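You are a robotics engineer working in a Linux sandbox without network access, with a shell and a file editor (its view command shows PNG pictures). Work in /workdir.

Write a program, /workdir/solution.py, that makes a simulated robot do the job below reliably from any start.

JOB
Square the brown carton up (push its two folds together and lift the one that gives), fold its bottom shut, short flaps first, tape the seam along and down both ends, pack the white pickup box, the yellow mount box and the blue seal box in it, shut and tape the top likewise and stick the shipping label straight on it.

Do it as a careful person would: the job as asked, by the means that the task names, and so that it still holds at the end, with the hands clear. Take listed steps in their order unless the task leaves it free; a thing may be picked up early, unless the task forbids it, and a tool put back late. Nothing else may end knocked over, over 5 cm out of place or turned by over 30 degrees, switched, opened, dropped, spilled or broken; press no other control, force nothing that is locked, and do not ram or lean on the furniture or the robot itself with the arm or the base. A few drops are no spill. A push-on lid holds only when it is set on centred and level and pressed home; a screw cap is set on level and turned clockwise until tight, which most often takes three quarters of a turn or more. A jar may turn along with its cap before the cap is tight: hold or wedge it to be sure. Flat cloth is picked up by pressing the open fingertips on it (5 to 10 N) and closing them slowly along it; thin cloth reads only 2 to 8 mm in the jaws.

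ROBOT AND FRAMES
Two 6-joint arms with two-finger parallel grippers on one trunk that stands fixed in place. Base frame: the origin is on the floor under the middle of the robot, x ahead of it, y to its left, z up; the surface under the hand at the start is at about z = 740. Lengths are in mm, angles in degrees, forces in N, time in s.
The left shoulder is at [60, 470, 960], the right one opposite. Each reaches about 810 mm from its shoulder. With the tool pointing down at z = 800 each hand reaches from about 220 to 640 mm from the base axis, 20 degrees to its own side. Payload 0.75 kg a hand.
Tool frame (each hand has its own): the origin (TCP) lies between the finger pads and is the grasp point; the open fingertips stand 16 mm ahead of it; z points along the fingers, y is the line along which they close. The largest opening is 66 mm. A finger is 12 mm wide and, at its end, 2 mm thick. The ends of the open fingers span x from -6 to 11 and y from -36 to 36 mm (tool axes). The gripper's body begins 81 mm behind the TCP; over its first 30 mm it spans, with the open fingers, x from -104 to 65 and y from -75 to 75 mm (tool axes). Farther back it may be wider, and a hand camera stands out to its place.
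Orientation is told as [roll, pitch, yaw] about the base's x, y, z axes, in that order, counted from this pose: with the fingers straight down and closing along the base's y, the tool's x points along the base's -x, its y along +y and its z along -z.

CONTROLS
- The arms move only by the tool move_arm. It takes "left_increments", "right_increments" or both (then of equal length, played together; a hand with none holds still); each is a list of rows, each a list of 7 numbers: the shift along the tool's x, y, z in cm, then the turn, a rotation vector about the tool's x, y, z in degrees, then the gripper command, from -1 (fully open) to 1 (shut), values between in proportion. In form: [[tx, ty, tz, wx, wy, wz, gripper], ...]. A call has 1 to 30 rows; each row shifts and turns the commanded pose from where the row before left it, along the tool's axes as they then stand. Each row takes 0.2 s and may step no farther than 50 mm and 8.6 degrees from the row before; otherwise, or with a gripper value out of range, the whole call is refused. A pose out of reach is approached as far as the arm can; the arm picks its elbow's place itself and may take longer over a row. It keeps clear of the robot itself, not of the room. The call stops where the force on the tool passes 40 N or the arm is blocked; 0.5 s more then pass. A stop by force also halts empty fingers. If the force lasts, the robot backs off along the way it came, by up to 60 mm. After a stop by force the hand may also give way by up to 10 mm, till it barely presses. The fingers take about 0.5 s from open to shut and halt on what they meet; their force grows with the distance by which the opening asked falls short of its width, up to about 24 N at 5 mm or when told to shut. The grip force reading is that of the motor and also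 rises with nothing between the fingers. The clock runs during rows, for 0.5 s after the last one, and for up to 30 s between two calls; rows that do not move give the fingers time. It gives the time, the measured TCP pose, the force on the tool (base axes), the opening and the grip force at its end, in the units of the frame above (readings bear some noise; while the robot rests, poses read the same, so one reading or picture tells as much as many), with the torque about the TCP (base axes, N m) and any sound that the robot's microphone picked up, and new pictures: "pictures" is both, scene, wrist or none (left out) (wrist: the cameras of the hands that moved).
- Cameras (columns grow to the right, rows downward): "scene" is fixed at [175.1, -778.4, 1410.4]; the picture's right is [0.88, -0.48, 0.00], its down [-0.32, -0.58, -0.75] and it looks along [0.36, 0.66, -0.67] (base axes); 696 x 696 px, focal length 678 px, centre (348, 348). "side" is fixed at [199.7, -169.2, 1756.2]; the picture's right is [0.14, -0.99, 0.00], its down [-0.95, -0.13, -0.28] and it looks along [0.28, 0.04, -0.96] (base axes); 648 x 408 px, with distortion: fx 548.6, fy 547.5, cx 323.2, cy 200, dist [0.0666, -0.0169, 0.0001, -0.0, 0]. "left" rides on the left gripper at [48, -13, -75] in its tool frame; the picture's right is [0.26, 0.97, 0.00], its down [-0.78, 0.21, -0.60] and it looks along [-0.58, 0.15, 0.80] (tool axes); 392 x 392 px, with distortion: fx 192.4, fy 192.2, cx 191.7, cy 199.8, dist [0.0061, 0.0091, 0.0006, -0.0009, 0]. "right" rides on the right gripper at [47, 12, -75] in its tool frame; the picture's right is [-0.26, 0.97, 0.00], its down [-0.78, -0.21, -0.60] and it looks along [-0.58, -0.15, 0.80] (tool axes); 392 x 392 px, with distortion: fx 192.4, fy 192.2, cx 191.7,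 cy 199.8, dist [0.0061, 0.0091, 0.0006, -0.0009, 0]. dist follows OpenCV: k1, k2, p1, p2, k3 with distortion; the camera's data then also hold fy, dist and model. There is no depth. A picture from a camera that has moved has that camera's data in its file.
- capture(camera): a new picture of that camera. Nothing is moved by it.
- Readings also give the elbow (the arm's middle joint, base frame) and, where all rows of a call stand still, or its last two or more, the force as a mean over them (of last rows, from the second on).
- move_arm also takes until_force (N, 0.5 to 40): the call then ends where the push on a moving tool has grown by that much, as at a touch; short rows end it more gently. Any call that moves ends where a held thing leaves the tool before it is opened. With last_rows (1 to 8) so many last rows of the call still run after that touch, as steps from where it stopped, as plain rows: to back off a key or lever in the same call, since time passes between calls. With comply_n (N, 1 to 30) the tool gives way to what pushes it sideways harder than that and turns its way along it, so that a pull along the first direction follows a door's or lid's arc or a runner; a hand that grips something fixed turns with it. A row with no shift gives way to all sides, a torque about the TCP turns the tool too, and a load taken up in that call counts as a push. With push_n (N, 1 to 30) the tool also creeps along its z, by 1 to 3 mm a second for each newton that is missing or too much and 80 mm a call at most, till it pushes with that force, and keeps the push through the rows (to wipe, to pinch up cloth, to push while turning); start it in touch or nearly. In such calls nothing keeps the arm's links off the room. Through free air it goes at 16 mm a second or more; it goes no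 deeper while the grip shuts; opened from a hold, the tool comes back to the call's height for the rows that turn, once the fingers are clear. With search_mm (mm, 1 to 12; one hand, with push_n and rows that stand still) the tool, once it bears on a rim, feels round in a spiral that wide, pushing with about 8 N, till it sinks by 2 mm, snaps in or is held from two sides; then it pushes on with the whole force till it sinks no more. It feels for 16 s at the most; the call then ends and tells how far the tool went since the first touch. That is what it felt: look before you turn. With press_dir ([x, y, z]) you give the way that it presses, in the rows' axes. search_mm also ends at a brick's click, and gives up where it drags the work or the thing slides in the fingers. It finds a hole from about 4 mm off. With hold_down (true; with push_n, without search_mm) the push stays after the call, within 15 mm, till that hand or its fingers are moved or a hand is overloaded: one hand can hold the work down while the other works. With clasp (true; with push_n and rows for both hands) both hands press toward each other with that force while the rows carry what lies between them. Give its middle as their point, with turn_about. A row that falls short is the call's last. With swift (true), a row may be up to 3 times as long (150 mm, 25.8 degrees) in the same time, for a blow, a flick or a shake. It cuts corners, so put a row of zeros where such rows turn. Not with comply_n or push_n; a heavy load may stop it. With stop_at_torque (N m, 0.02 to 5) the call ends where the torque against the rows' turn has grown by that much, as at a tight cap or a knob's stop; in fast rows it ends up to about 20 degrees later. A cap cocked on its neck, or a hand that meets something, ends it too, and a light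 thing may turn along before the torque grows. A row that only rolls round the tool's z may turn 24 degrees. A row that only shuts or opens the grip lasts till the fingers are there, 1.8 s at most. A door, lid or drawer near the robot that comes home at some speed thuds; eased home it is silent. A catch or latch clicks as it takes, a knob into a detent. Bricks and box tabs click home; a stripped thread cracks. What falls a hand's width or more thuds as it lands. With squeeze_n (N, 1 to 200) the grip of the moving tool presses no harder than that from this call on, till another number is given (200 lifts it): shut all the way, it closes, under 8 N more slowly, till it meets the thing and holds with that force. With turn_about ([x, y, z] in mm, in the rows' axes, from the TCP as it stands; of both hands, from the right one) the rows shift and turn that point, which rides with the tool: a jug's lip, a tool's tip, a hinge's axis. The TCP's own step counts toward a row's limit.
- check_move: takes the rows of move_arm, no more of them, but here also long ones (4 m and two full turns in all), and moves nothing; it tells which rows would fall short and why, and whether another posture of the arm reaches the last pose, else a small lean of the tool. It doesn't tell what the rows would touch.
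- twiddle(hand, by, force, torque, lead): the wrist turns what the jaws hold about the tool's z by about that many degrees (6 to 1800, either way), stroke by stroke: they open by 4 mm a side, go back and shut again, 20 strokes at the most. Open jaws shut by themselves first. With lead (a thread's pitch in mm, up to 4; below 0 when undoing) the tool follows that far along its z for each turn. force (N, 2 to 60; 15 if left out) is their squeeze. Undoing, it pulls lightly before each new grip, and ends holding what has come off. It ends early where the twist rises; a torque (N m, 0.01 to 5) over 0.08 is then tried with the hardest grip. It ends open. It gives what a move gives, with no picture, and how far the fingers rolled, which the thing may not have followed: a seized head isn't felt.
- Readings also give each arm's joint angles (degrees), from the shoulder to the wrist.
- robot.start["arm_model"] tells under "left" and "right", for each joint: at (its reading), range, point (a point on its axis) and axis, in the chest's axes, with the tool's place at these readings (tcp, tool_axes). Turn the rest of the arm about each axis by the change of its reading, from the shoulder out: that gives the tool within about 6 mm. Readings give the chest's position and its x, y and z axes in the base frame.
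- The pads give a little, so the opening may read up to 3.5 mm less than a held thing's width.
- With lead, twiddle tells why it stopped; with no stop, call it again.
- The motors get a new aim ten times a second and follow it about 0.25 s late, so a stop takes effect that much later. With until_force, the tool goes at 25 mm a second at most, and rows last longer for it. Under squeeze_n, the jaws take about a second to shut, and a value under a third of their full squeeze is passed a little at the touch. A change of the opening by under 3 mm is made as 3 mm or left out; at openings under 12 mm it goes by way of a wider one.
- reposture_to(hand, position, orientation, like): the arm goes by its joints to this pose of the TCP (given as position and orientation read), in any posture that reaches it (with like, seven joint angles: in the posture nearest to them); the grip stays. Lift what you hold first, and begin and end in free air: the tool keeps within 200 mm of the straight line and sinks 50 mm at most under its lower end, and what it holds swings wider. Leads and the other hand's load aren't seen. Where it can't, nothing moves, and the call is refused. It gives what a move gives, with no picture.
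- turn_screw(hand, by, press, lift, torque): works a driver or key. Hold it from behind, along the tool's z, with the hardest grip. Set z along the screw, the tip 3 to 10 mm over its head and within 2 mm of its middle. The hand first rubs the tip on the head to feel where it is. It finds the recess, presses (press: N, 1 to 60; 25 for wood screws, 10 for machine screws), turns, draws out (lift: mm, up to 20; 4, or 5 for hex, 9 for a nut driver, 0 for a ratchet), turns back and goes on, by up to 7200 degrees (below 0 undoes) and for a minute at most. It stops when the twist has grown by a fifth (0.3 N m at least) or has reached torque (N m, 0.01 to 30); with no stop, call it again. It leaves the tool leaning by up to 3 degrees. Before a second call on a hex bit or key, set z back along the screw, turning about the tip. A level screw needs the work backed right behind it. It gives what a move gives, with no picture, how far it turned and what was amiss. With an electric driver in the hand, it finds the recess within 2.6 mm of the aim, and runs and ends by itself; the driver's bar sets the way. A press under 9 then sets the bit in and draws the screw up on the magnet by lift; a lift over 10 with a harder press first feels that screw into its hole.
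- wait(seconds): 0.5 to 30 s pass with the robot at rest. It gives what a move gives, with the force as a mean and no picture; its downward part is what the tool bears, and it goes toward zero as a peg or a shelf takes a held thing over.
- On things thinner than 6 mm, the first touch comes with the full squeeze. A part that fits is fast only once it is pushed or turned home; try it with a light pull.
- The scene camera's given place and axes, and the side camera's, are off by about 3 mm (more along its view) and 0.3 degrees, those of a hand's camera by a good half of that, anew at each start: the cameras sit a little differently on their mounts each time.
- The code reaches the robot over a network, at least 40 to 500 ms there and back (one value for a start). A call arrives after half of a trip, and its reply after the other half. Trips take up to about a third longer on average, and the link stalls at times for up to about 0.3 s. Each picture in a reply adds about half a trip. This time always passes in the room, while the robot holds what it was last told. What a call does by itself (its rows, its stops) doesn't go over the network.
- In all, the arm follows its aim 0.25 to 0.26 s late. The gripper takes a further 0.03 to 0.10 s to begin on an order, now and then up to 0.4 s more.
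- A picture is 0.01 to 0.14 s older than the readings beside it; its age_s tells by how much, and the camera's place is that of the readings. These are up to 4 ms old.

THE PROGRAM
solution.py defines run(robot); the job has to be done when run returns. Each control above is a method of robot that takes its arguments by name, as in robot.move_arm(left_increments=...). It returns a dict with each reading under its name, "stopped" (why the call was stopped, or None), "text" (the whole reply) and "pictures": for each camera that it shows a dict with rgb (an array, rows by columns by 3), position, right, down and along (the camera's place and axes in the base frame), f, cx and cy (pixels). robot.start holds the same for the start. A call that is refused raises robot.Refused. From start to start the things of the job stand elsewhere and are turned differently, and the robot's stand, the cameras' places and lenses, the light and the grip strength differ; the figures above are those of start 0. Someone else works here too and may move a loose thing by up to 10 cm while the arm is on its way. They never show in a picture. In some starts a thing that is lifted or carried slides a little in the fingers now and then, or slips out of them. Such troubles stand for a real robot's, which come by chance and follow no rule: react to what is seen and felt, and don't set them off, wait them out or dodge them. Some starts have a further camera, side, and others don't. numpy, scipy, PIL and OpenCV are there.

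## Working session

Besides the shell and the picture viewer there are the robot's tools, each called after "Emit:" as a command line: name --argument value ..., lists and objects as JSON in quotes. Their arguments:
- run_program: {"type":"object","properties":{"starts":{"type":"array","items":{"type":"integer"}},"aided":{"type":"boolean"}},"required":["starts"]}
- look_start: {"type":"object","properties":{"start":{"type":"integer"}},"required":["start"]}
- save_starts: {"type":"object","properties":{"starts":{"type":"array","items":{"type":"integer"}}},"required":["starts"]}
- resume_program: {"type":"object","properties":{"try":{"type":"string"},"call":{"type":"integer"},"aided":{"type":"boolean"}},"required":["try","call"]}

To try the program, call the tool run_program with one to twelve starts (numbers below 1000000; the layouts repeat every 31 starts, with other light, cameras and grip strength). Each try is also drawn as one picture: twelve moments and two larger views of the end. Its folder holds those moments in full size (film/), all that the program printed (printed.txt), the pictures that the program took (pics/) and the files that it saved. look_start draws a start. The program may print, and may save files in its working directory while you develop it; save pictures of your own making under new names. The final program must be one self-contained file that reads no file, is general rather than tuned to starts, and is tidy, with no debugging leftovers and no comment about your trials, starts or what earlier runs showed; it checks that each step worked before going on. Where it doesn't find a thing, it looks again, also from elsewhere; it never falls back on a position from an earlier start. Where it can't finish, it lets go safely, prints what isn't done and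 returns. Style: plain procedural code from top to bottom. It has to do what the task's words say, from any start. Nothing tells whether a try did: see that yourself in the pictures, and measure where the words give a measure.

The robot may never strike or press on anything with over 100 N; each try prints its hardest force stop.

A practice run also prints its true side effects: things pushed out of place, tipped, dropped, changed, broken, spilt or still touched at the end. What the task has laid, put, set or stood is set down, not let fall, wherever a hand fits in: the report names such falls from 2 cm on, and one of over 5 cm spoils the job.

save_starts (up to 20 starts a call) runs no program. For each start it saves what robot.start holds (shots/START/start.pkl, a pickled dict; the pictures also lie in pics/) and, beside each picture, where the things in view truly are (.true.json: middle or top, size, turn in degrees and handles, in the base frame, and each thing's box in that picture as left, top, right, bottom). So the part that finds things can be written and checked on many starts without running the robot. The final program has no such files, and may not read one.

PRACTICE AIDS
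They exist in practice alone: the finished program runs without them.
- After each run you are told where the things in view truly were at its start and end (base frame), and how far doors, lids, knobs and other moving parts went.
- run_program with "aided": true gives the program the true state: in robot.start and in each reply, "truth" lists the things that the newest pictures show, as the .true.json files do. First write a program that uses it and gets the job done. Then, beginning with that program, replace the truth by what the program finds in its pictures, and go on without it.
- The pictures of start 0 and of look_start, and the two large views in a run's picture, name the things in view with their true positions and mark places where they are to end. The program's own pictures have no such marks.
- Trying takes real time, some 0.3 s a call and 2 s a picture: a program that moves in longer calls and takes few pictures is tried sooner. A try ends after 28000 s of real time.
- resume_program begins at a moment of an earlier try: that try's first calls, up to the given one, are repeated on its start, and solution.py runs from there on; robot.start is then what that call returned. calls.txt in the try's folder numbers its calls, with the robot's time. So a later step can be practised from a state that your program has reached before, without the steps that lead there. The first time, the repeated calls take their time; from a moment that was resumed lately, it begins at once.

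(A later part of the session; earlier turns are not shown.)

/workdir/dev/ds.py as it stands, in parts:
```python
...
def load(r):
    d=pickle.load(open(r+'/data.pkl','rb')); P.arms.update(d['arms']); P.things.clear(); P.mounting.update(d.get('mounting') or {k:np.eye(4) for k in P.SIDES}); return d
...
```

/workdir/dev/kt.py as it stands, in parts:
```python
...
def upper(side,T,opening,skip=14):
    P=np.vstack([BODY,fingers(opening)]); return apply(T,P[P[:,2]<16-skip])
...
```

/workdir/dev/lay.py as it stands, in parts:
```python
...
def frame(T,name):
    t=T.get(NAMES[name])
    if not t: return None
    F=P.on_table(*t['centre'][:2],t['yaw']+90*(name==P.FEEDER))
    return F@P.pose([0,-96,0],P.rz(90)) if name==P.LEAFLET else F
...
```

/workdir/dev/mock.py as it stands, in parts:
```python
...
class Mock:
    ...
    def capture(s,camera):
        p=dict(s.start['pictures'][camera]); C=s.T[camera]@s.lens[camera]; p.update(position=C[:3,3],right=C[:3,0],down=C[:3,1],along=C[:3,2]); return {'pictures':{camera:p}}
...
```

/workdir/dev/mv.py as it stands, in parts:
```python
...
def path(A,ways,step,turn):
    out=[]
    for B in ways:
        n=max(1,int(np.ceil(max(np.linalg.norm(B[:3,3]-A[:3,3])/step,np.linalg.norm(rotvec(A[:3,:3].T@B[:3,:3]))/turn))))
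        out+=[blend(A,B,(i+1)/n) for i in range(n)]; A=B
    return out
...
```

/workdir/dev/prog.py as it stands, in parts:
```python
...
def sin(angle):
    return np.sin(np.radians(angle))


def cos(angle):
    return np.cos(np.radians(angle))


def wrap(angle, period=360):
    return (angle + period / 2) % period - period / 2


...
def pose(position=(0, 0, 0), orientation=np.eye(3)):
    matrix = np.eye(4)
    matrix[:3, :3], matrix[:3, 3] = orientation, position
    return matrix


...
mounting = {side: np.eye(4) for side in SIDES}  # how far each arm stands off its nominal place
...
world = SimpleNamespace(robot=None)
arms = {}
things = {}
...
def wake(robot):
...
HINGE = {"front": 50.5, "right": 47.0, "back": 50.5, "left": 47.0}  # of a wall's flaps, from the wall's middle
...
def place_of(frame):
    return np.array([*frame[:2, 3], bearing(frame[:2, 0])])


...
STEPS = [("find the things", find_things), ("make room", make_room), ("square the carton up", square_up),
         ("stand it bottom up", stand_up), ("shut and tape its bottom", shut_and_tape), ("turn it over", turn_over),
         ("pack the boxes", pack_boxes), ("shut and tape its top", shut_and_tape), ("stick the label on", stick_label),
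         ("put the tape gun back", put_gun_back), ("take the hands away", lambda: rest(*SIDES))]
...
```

```bash
cd /workdir/dev; cat > h.py <<'E'
# dev harness: taps the robot, logs, keeps views and truth, checkpoints
import os; os.environ['OMP_NUM_THREADS']=os.environ['OPENBLAS_NUM_THREADS']='1'
import sys,os,pickle,time,traceback,copy,glob,numpy as np,cv2
cv2.setNumThreads(1)
sys.path.insert(0,'/workdir/dev')
import prog as P, lay
from scipy.spatial.transform import Rotation as Rot
np.set_printoptions(suppress=True,precision=0,linewidth=250)
D=dict(calls=0,truth={},first={},views=[],log=[],clock=0.,tag='',last={},scene=set())
def fmt(x):
    if isinstance(x,(float,np.floating)): return '%.2f'%x if abs(x)<1.5 else '%.0f'%x
    if isinstance(x,(np.ndarray,tuple,list)): return '['+' '.join('%.0f'%v if not isinstance(v,str) else v for v in np.ravel(x))+']'
    return str(x)
def log(*a):
    with open('log.txt','a') as f: f.write('%d %.0f '%(D['calls'],D['clock'])+' '.join(map(fmt,a))+'\n')
P.say=lambda t:log('SAY',t)
class Tap:
    def __init__(s,r): s.r=r; s.start=r.start; s.Refused=r.Refused; s.see(r.start)
    def see(s,r):
        D['clock']=r.get('clock',D['clock'])
        if r.get('truth') and (r.get('pictures') or not D['last']):
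            D['last']={t['name']:t for t in r['truth']}; D['truth'].update(D['last'])
            if D['tag'] in('','find_things'):
                for k,t in D['last'].items(): D['first'].setdefault(k,t)
    def __getattr__(s,n):
        def f(**k):
            r=getattr(s.r,n)(**k); D['calls']+=1; s.see(r)
            D['log'].append((D['calls'],n,D['tag'],{a:b for a,b in r.items() if a not in('pictures','text','truth')},{s:a.sent.copy() for s,a in P.arms.items()}))
            if r.get('stopped'): log('STOP',r['stopped'][:100])
            if r.get('heard') and 'rip' not in str(r['heard']): log('heard',str(r['heard'])[:60])
            return r
        return f
def true_carton(t=None):
    t=t or D['last']; X,Y,Z=np.eye(3); th=next((t['brown carton %s wall'%n]['now'] for n in('left','right') if 'brown carton %s wall'%n in t),87)
    e=np.array([P.cos(th),0,P.sin(th)]); n=np.array([-e[2],0,e[0]]); A=[];B=[]
    for k,m in {'front':-75*e-1.75*Z,'back':75*e+1.75*Z,'left':-110*X+1.75*n,'right':110*X-1.75*n}.items():
        w=t.get('brown carton' if k=='front' else f'brown carton {k} wall')
        if w: A.append(m); B.append(w['centre'])
        for end,s in(('bottom',-1),('top',1)):
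            w=t.get(f'brown carton {k} {end} flap')
            if w and 'pivot' in w: A.append(m+s*Y*P.HINGE[k]); B.append(w['pivot'])
    if len(A)<3: return None,th
    A=np.array(A);B=np.array(B,float); R=Rot.align_vectors(B-B.mean(0),A-A.mean(0))[0].as_matrix(); return P.pose(B.mean(0)-R@A.mean(0),R),th
def carton_text():
    K,th=true_carton(); t=D['last']
    return 'true '+(fmt(P.place_of(K))+' z%.0f'%K[2,3] if K is not None else '')+' sk%.0f '%th+' '.join(n[13]+n.split()[3][0].upper()+'%.0f'%v['now'] for n,v in sorted(t.items(),key=lambda x:x[0].split()[::-1]) if 'flap' in n and 'now' in v and abs(v['now'])>1.5)
def scene(tag=''):
    p=P.world.robot.capture(camera='scene')['pictures']['scene']; cv2.imwrite('s%04d_%s.jpg'%(D['calls'],tag.replace(' ','_')),p['rgb'][...,::-1]); log('scene',tag,carton_text())
def note(*a):
    x=()
    if a[0]==P.CARTON: x=(carton_text(),)
    elif a[0] in lay.NAMES:
        F=lay.frame(D['truth'],a[0])
        if F is not None:
            e=a[1]-P.place_of(F); e[2]=P.wrap(e[2],360 if a[0]==P.GUN else 90 if 'blue' in a[0] else 180); x=('err',e)
    log(*a,*x)
    if a[0] in D['scene']: scene(a[0])
P.note=note
_snap=P.snapshot
def snapshot(side,*a,**k):
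    v=_snap(side,*a,**k); w=P.SimpleNamespace(**{k:x for k,x in vars(v).items() if k not in('colour','red','green','blue','hidden')})
    w.truth=D['last']; w.tag=D['tag']; w.call=D['calls']; w.hold=getattr(P.arms[side],'hold',None); w.carton=copy.deepcopy(P.things.get(P.CARTON)); D['views'].append(w); return v
P.snapshot=snapshot
def state(): return dict(arms=P.arms,things=P.things,mounting=P.mounting,world={k:v for k,v in vars(P.world).items() if k!='robot'},calls=D['calls'],truth=D['truth'],first=D['first'])
def wrapf(name):
    f=getattr(P,name)
    def g(*a,**k):
        old,D['tag']=D['tag'],name; log('>>',name,*[x for x in a if isinstance(x,str)]); pickle.dump(state(),open('ck%d.pkl'%D['calls'],'wb'))
        try: return f(*a,**k)
        finally: D['tag']=old
    setattr(P,name,g); P.STEPS[:]=[(s[0],g if s[1] is f else s[1],*s[2:]) for s in P.STEPS]
for n in 'find_things make_room pick put drag push_folds_together overbend stand_up swing fold_short_flaps shut_long_flaps run_tape tip_over spread_long_flaps pack stick_label put_gun_back recover search'.split():
    if hasattr(P,n): wrapf(n)
def restore(robot,run,call):
    d=pickle.load(open(glob.glob(f'/workdir/runs/{run}*')[0]+f'/ck{call}.pkl','rb'))
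    P.arms.update(d['arms']); P.things.update(d['things']); P.mounting.update(d['mounting']); vars(P.world).update(d['world']); P.world.robot=robot
    D.update(calls=call,truth=d['truth'],first=d['first'],tag='resumed')
def steps(a,b=None):
    for s in P.STEPS[a:b]: s[1]()
def guard(f):
    def run(robot):
        t=time.time(); r=Tap(robot)
        try: f(r)
        except Exception as e:
            tb=traceback.extract_tb(sys.exc_info()[2]); log('ERROR',str([(x.name,x.lineno) for x in tb[1:] if x.name!='g']),repr(e))
            try: scene('error')
            except Exception: pass
        log('end, real %.0f s, cpu %.0f'%(time.time()-t,time.process_time())); pickle.dump(dict(state(),views=D['views'],log=D['log']),open('data.pkl','wb'))
    return run
E
cat > l <<'E'
#!/bin/bash
# l RUN[_startN] [grep pattern] [tail]
for d in /workdir/runs/$1*; do echo "== $(basename $d)"; grep -E "${2:-.}" $d/log.txt | cut -c1-${W:-170} | tail -${3:-60}; done
E
cat > ../solution.py <<'E'
import sys; sys.path.insert(0,'/workdir/dev')
from h import *
@guard
def run(robot):
    P.wake(robot); steps(0,4)
E
cd ..; python3 -c "import solution"
```

```text
(no output)
```

Emit:
run_program --starts '[2,7,13,18,26]' --aided true

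```text
start 2: the program ran to its end; ended at 667 s after 375 calls; force stops 1, the hardest at 40 N; side effects: none; picture: runs/070_start2/film.png
truly, at the start (base frame, mm): brown carton middle [405.0, -81.0, 742.0], turned -77.0 degrees; white pickup box middle [318.0, -412.0, 757.0], turned -163.0 degrees; brown carton inside top [362.0, -92.0, 818.0], turned -77.0 degrees; yellow mount box middle [306.0, 227.0, 760.0], turned -35.0 degrees; blue seal box middle [303.0, 104.0, 755.0], turned -80.0 degrees; shipping label middle [443.0, -417.0, 815.0], turned -95.0 degrees; label feeder middle [469.0, -420.0, 777.0], turned -95.0 degrees; brown carton back wall middle [440.0, -227.0, 751.0], turned to 178.0 degrees (shut 90.0, open 0.0); brown carton back top flap middle [526.0, -207.0, 751.0], turned to 0.0 degrees (shut 90.0, open 0.0); brown carton back bottom flap middle [353.0, -248.0, 751.0], turned to 0.0 degrees (shut 90.0, open 0.0); leaflet middle [703.0, -263.0, 873.0], turned -106.0 degrees; brown carton left bottom flap middle [314.0, -67.0, 748.0], turned to 0.0 degrees (shut 90.0, open 0.0); brown carton left wall middle [397.0, -47.0, 748.0], turned to 2.0 degrees (shut 90.0, open 0.0); brown carton front bottom flap middle [319.0, -102.0, 742.0], turned to 0.0 degrees (shut 90.0, open 0.0); brown carton front top flap middle [492.0, -61.0, 742.0], turned to 0.0 degrees (shut 90.0, open 0.0); brown carton left top flap middle [480.0, -28.0, 748.0], turned to 0.0 degrees (shut 90.0, open 0.0)
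truly, at the end (base frame, mm): brown carton middle [433.0, 51.0, 742.0], turned -87.0 degrees; white pickup box middle [318.0, -412.0, 757.0], turned -163.0 degrees; brown carton inside top [389.0, 48.0, 818.0], turned -87.0 degrees; yellow mount box middle [279.0, 335.0, 760.0], turned 73.0 degrees; blue seal box middle [378.0, 396.0, 755.0], turned -80.0 degrees; shipping label middle [443.0, -417.0, 815.0], turned -95.0 degrees; brown carton left wall middle [431.0, 86.0, 748.0], turned to 2.0 degrees (shut 90.0, open 0.0); brown carton left bottom flap middle [347.0, 81.0, 748.0], turned to 0.2 degrees (shut 90.0, open 0.0); brown carton left top flap middle [516.0, 91.0, 748.0], turned to 0.2 degrees (shut 90.0, open 0.0); brown carton front bottom flap middle [345.0, 46.0, 742.0], turned to 0.2 degrees (shut 90.0, open 0.0); brown carton front top flap middle [522.0, 56.0, 742.0], turned to 0.2 degrees (shut 90.0, open 0.0); brown carton back wall middle [442.0, -99.0, 751.0], turned to 178.0 degrees (shut 90.0, open 0.0); brown carton back bottom flap middle [353.0, -104.0, 751.0], turned to 0.5 degrees (shut 90.0, open 0.0); brown carton back top flap middle [530.0, -94.0, 751.0], turned to 0.5 degrees (shut 90.0, open 0.0); red tape gun middle [553.0, 350.0, 769.0], turned -58.0 degrees; label feeder middle [469.0, -420.0, 777.0], turned -95.0 degrees
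truly, parts that move: brown carton back wall turns from 90 (shut) to 0 (open) degrees: 178 at the start, 177.9 to 178 on the way, 178 at the end; brown carton back top flap turns from 90 (shut) to 0 (open) degrees: 0 at the start, 0 to 0.5 on the way, 0.5 at the end; brown carton back bottom flap turns from 90 (shut) to 0 (open) degrees: 0 at the start, 0 to 0.5 on the way, 0.5 at the end; brown carton left bottom flap turns from 90 (shut) to 0 (open) degrees: 0 at the start, 0 to 0.2 on the way, 0.2 at the end; brown carton left wall turns from 90 (shut) to 0 (open) degrees: 2 at the start, 2 to 2.1 on the way, 2 at the end; brown carton front bottom flap turns from 90 (shut) to 0 (open) degrees: 0 at the start, -0.2 to 0.2 on the way, 0.2 at the end; brown carton front top flap turns from 90 (shut) to 0 (open) degrees: 0 at the start, -0.2 to 0.2 on the way, 0.2 at the end; brown carton left top flap turns from 90 (shut) to 0 (open) degrees: 0 at the start, 0 to 0.2 on the way, 0.2 at the end

start 7: the program ran to its end; ended at 188 s after 97 calls; force stops 0; side effects: none; picture: runs/070_start7/film.png
truly, at the start (base frame, mm): white pickup box middle [398.0, -383.0, 757.0], turned 113.0 degrees; brown carton inside top [415.0, 75.0, 818.0], turned -90.0 degrees; yellow mount box middle [371.0, 434.0, 760.0], turned 31.0 degrees; blue seal box middle [345.0, 225.0, 755.0], turned -74.0 degrees; shipping label middle [490.0, -300.0, 815.0], turned -90.0 degrees; brown carton back bottom flap middle [371.0, -75.0, 751.0], turned to 0.0 degrees (shut 90.0, open 0.0); brown carton right bottom flap middle [375.0, -110.0, 744.0], turned to -0.0 degrees (shut 90.0, open 0.0); brown carton back wall middle [460.0, -75.0, 751.0], turned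 to 178.0 degrees (shut 90.0, open 0.0); brown carton right wall middle [460.0, -110.0, 744.0], turned to 2.0 degrees (shut 90.0, open 0.0); brown carton left bottom flap middle [375.0, 110.0, 748.0], turned to 0.0 degrees (shut 90.0, open 0.0); brown carton left wall middle [460.0, 110.0, 748.0], turned to 2.0 degrees (shut 90.0, open 0.0); brown carton front bottom flap middle [371.0, 75.0, 742.0], turned to 0.0 degrees (shut 90.0, open 0.0); brown carton back top flap middle [549.0, -75.0, 751.0], turned to 0.0 degrees (shut 90.0, open 0.0); brown carton right top flap middle [545.0, -110.0, 744.0], turned to -0.0 degrees (shut 90.0, open 0.0); brown carton left top flap middle [545.0, 110.0, 748.0], turned to 0.0 degrees (shut 90.0, open 0.0); red tape gun middle [524.0, 381.0, 769.0], turned -80.0 degrees
truly, at the end (base frame, mm): brown carton middle [460.0, 75.0, 742.0], turned -90.0 degrees; white pickup box middle [398.0, -383.0, 757.0], turned 113.0 degrees; brown carton inside top [415.0, 75.0, 818.0], turned -90.0 degrees; yellow mount box middle [371.0, 434.0, 760.0], turned 31.0 degrees; blue seal box middle [345.0, 225.0, 755.0], turned -74.0 degrees; shipping label middle [490.0, -300.0, 815.0], turned -90.0 degrees; red tape gun middle [501.0, 396.0, 769.0], turned -80.0 degrees; brown carton left wall middle [460.0, 110.0, 748.0], turned to 2.0 degrees (shut 90.0, open 0.0); brown carton left top flap middle [545.0, 110.0, 748.0], turned to 0.0 degrees (shut 90.0, open 0.0); brown carton left bottom flap middle [375.0, 110.0, 748.0], turned to 0.0 degrees (shut 90.0, open 0.0); brown carton front top flap middle [549.0, 75.0, 742.0], turned to 0.0 degrees (shut 90.0, open 0.0); brown carton front bottom flap middle [371.0, 75.0, 742.0], turned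 to 0.0 degrees (shut 90.0, open 0.0)
truly, parts that move: brown carton back bottom flap turns from 90 (shut) to 0 (open) degrees: 0 at the start, 0 to 0 on the way, 0 at the end; brown carton right bottom flap turns from 90 (shut) to 0 (open) degrees: -0 at the start, -0 to -0 on the way, -0 at the end; brown carton back wall turns from 90 (shut) to 0 (open) degrees: 178 at the start, 178 to 178 on the way, 178 at the end; brown carton right wall turns from 90 (shut) to 0 (open) degrees: 2 at the start, 2 to 2 on the way, 2 at the end; brown carton left bottom flap turns from 90 (shut) to 0 (open) degrees: 0 at the start, 0 to 0 on the way, 0 at the end; brown carton left wall turns from 90 (shut) to 0 (open) degrees: 2 at the start, 2 to 2 on the way, 2 at the end; brown carton front bottom flap turns from 90 (shut) to 0 (open) degrees: 0 at the start, 0 to 0 on the way, 0 at the end; brown carton back top flap turns from 90 (shut) to 0 (open) degrees: 0 at the start, 0 to 0 on the way, 0 at the end

start 13: the program ran to its end; ended at 727 s after 356 calls; force stops 0; side effects: none; picture: runs/070_start13/film.png
truly, at the start (base frame, mm): brown carton middle [394.0, -102.0, 742.0], turned -60.0 degrees; white pickup box middle [357.0, -459.0, 757.0], turned -115.0 degrees; brown carton inside top [355.0, -124.0, 818.0], turned -60.0 degrees; yellow mount box middle [320.0, 206.0, 760.0], turned -63.0 degrees; blue seal box middle [336.0, 86.0, 755.0], turned -145.0 degrees; shipping label middle [480.0, -476.0, 815.0], turned -60.0 degrees; brown carton back bottom flap middle [391.0, -276.0, 751.0], turned to 0.0 degrees (shut 90.0, open 0.0); label feeder middle [502.0, -463.0, 777.0], turned -60.0 degrees; brown carton back wall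 middle [468.0, -232.0, 751.0], turned to 178.0 degrees (shut 90.0, open 0.0); brown carton back top flap middle [545.0, -189.0, 751.0], turned to 0.0 degrees (shut 90.0, open 0.0); brown carton left wall middle [377.0, -72.0, 748.0], turned to 2.0 degrees (shut 90.0, open 0.0); brown carton left bottom flap middle [303.0, -113.0, 748.0], turned to 0.0 degrees (shut 90.0, open 0.0); brown carton front bottom flap middle [317.0, -146.0, 742.0], turned to 0.0 degrees (shut 90.0, open 0.0); brown carton left top flap middle [450.0, -30.0, 748.0], turned to 0.0 degrees (shut 90.0, open 0.0); brown carton front top flap middle [471.0, -58.0, 742.0], turned to 0.0 degrees (shut 90.0, open 0.0); leaflet middle [759.0, -278.0, 873.0], turned -80.0 degrees
truly, at the end (base frame, mm): brown carton middle [433.0, -114.0, 742.0], turned -90.0 degrees; white pickup box middle [357.0, -459.0, 757.0], turned -115.0 degrees; brown carton inside top [389.0, -114.0, 818.0], turned -90.0 degrees; yellow mount box middle [315.0, 343.0, 760.0], turned -66.0 degrees; blue seal box middle [416.0, 343.0, 755.0], turned -145.0 degrees; shipping label middle [480.0, -476.0, 815.0], turned -60.0 degrees; brown carton back bottom flap middle [345.0, -161.0, 888.0], turned to 0.2 degrees (shut 90.0, open 0.0); brown carton back wall middle [434.0, -161.0, 888.0], turned to 108.3 degrees (shut 90.0, open 0.0); brown carton right bottom flap middle [349.0, -250.0, 814.0], turned to -0.0 degrees (shut 90.0, open 0.0); brown carton right wall middle [434.0, -249.0, 814.0], turned to 71.7 degrees (shut 90.0, open 0.0); label feeder middle [502.0, -463.0, 777.0], turned -60.0 degrees; brown carton back top flap middle [522.0, -160.0, 888.0], turned to 0.0 degrees (shut 90.0, open 0.0); brown carton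 right top flap middle [519.0, -248.0, 814.0], turned to -0.0 degrees (shut 90.0, open 0.0)
truly, parts that move: brown carton back bottom flap turns from 90 (shut) to 0 (open) degrees: 0 at the start, 0 to 0.2 on the way, 0.2 at the end; brown carton back wall turns from 90 (shut) to 0 (open) degrees: 178 at the start, 45 to 178 on the way, 108.3 at the end; brown carton back top flap turns from 90 (shut) to 0 (open) degrees: 0 at the start, 0 to 0 on the way, 0 at the end; brown carton left wall turns from 90 (shut) to 0 (open) degrees: 2 at the start, 2 to 135 on the way, 71.7 at the end; brown carton left bottom flap turns from 90 (shut) to 0 (open) degrees: 0 at the start, 0 to 0 on the way, 0 at the end; brown carton front bottom flap turns from 90 (shut) to 0 (open) degrees: 0 at the start, 0 to 0.1 on the way, 0 at the end; brown carton left top flap turns from 90 (shut) to 0 (open) degrees: 0 at the start, 0 to 0 on the way, 0 at the end; brown carton front top flap turns from 90 (shut) to 0 (open) degrees: 0 at the start, 0 to 0.1 on the way, 0.1 at the end

start 18: the program ran to its end; ended at 1170 s after 538 calls; force stops 0; side effects: none; picture: runs/070_start18/film.png
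truly, at the start (base frame, mm): brown carton middle [345.0, -29.0, 742.0], turned -75.0 degrees; white pickup box middle [321.0, -395.0, 757.0], turned -105.0 degrees; brown carton inside top [302.0, -40.0, 818.0], turned -75.0 degrees; yellow mount box middle [346.0, 365.0, 760.0], turned -126.0 degrees; blue seal box middle [357.0, 181.0, 755.0], turned -74.0 degrees; shipping label middle [413.0, -402.0, 815.0], turned -85.0 degrees; brown carton right wall middle [393.0, -208.0, 744.0], turned to 2.0 degrees (shut 90.0, open 0.0); brown carton right bottom flap middle [310.0, -230.0, 744.0], turned to -0.0 degrees (shut 90.0, open 0.0); brown carton back wall middle [384.0, -174.0, 751.0], turned to 178.0 degrees (shut 90.0, open 0.0); brown carton back bottom flap middle [298.0, -197.0, 751.0], turned to 0.0 degrees (shut 90.0, open 0.0); label feeder middle [438.0, -400.0, 777.0], turned -85.0 degrees; brown carton back top flap middle [470.0, -151.0, 751.0], turned to 0.0 degrees (shut 90.0, open 0.0); brown carton left wall middle [337.0, 5.0, 748.0], turned to 2.0 degrees (shut 90.0, open 0.0); brown carton left top flap middle [419.0, 27.0, 748.0], turned to 0.0 degrees (shut 90.0, open 0.0); brown carton left bottom flap middle [254.0, -17.0, 748.0], turned to 0.0 degrees (shut 90.0, open 0.0); brown carton front top flap middle [431.0, -6.0, 742.0], turned to 0.0 degrees (shut 90.0, open 0.0)
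truly, at the end (base frame, mm): brown carton middle [399.0, -38.0, 742.0], turned -82.0 degrees; white pickup box middle [321.0, -395.0, 757.0], turned -105.0 degrees; brown carton inside top [355.0, -44.0, 818.0], turned -82.0 degrees; yellow mount box middle [356.0, 417.0, 760.0], turned -98.0 degrees; blue seal box middle [295.0, 493.0, 755.0], turned -29.0 degrees; shipping label middle [413.0, -402.0, 815.0], turned -85.0 degrees; label feeder middle [438.0, -400.0, 777.0], turned -85.0 degrees
truly, parts that move: brown carton right wall turns from 90 (shut) to 0 (open) degrees: 2 at the start, 2 to 2 on the way, 2 at the end; brown carton right bottom flap turns from 90 (shut) to 0 (open) degrees: -0 at the start, -0 to -0 on the way, -0 at the end; brown carton back wall turns from 90 (shut) to 0 (open) degrees: 178 at the start, 178 to 178 on the way, 178 at the end; brown carton back bottom flap turns from 90 (shut) to 0 (open) degrees: 0 at the start, 0 to 0 on the way, 0 at the end; brown carton back top flap turns from 90 (shut) to 0 (open) degrees: 0 at the start, 0 to 0 on the way, 0 at the end; brown carton left wall turns from 90 (shut) to 0 (open) degrees: 2 at the start, 2 to 2 on the way, 2 at the end; brown carton left top flap turns from 90 (shut) to 0 (open) degrees: 0 at the start, 0 to 0 on the way, 0 at the end; brown carton left bottom flap turns from 90 (shut) to 0 (open) degrees: 0 at the start, 0 to 0 on the way, 0 at the end

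start 26: the program ran to its end; ended at 693 s after 330 calls; force stops 0; side effects: none; picture: runs/070_start26/film.png
truly, at the start (base frame, mm): white pickup box middle [380.0, -408.0, 757.0], turned 44.0 degrees; brown carton inside top [414.0, 39.0, 818.0], turned -90.0 degrees; yellow mount box middle [368.0, 284.0, 760.0], turned -10.0 degrees; blue seal box middle [388.0, 191.0, 755.0], turned 168.0 degrees; shipping label middle [490.0, -350.0, 815.0], turned -90.0 degrees; brown carton back bottom flap middle [370.0, -111.0, 751.0], turned to 0.0 degrees (shut 90.0, open 0.0); brown carton right bottom flap middle [374.0, -146.0, 744.0], turned to -0.0 degrees (shut 90.0, open 0.0); brown carton back wall middle [459.0, -111.0, 751.0], turned to 178.0 degrees (shut 90.0, open 0.0); brown carton right wall middle [458.0, -146.0, 744.0], turned to 2.0 degrees (shut 90.0, open 0.0); brown carton left bottom flap middle [374.0, 74.0, 748.0], turned to 0.0 degrees (shut 90.0, open 0.0); brown carton front bottom flap middle [370.0, 39.0, 742.0], turned to 0.0 degrees (shut 90.0, open 0.0); brown carton back top flap middle [547.0, -111.0, 751.0], turned to 0.0 degrees (shut 90.0, open 0.0); brown carton left wall middle [459.0, 74.0, 748.0], turned to 2.0 degrees (shut 90.0, open 0.0); label feeder middle [516.0, -350.0, 777.0], turned -90.0 degrees; red tape gun middle [524.0, 331.0, 769.0], turned -80.0 degrees; brown carton left top flap middle [544.0, 74.0, 748.0], turned to 0.0 degrees (shut 90.0, open 0.0)
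truly, at the end (base frame, mm): brown carton middle [424.0, -89.0, 742.0], turned -93.0 degrees; white pickup box middle [380.0, -408.0, 757.0], turned 44.0 degrees; brown carton inside top [379.0, -88.0, 818.0], turned -93.0 degrees; yellow mount box middle [364.0, 422.0, 760.0], turned -9.0 degrees; blue seal box middle [384.0, 498.0, 755.0], turned 168.0 degrees; shipping label middle [490.0, -350.0, 815.0], turned -90.0 degrees; brown carton back bottom flap middle [333.0, -140.0, 885.0], turned to 0.0 degrees (shut 90.0, open 0.0); brown carton back wall middle [422.0, -144.0, 885.0], turned to 111.4 degrees (shut 90.0, open 0.0); brown carton right bottom flap middle [333.0, -225.0, 813.0], turned to -0.0 degrees (shut 90.0, open 0.0); brown carton right wall middle [418.0, -228.0, 813.0], turned to 68.6 degrees (shut 90.0, open 0.0); label feeder middle [516.0, -350.0, 777.0], turned -90.0 degrees; brown carton back top flap middle [510.0, -148.0, 885.0], turned to 0.0 degrees (shut 90.0, open 0.0); brown carton right top flap middle [503.0, -232.0, 813.0], turned to -0.0 degrees (shut 90.0, open 0.0)
truly, parts that move: brown carton back bottom flap turns from 90 (shut) to 0 (open) degrees: 0 at the start, 0 to 0 on the way, 0 at the end; brown carton right bottom flap turns from 90 (shut) to 0 (open) degrees: -0 at the start, -0 to -0 on the way, -0 at the end; brown carton back wall turns from 90 (shut) to 0 (open) degrees: 178 at the start, 45 to 178 on the way, 111.4 at the end; brown carton right wall turns from 90 (shut) to 0 (open) degrees: 2 at the start, 2 to 135 on the way, 68.6 at the end; brown carton left bottom flap turns from 90 (shut) to 0 (open) degrees: 0 at the start, 0 to 0 on the way, 0 at the end; brown carton front bottom flap turns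 from 90 (shut) to 0 (open) degrees: 0 at the start, 0 to 0 on the way, 0 at the end; brown carton back top flap turns from 90 (shut) to 0 (open) degrees: 0 at the start, 0 to 0 on the way, 0 at the end; brown carton left wall turns from 90 (shut) to 0 (open) degrees: 2 at the start, 2 to 135 on the way, 68.6 at the end
```

```bash
cd /workdir; ls; ls runs | tail -20; wc -l dev/p/*.py
```

```text
dev
pics
runs
shots
solution.py
start0
063_start10
064_start10
065_start10
066_start10
067_start10
068_start21
068_start9
069_start0
069_start12
069_start15
069_start20
069_start25
069_start30
069_start4
069_start8
070_start13
070_start18
070_start2
070_start26
070_start7
  239 dev/p/0_geometry.py
  232 dev/p/1_0motion.py
   69 dev/p/1a_shapes.py
  224 dev/p/2_vision.py
  219 dev/p/3_survey.py
  117 dev/p/4_handling.py
  229 dev/p/5_erect.py
  173 dev/p/6_flaps.py
   81 dev/p/7_tape.py
  133 dev/p/8_pack.py
   69 dev/p/9_run.py
 1785 total
```

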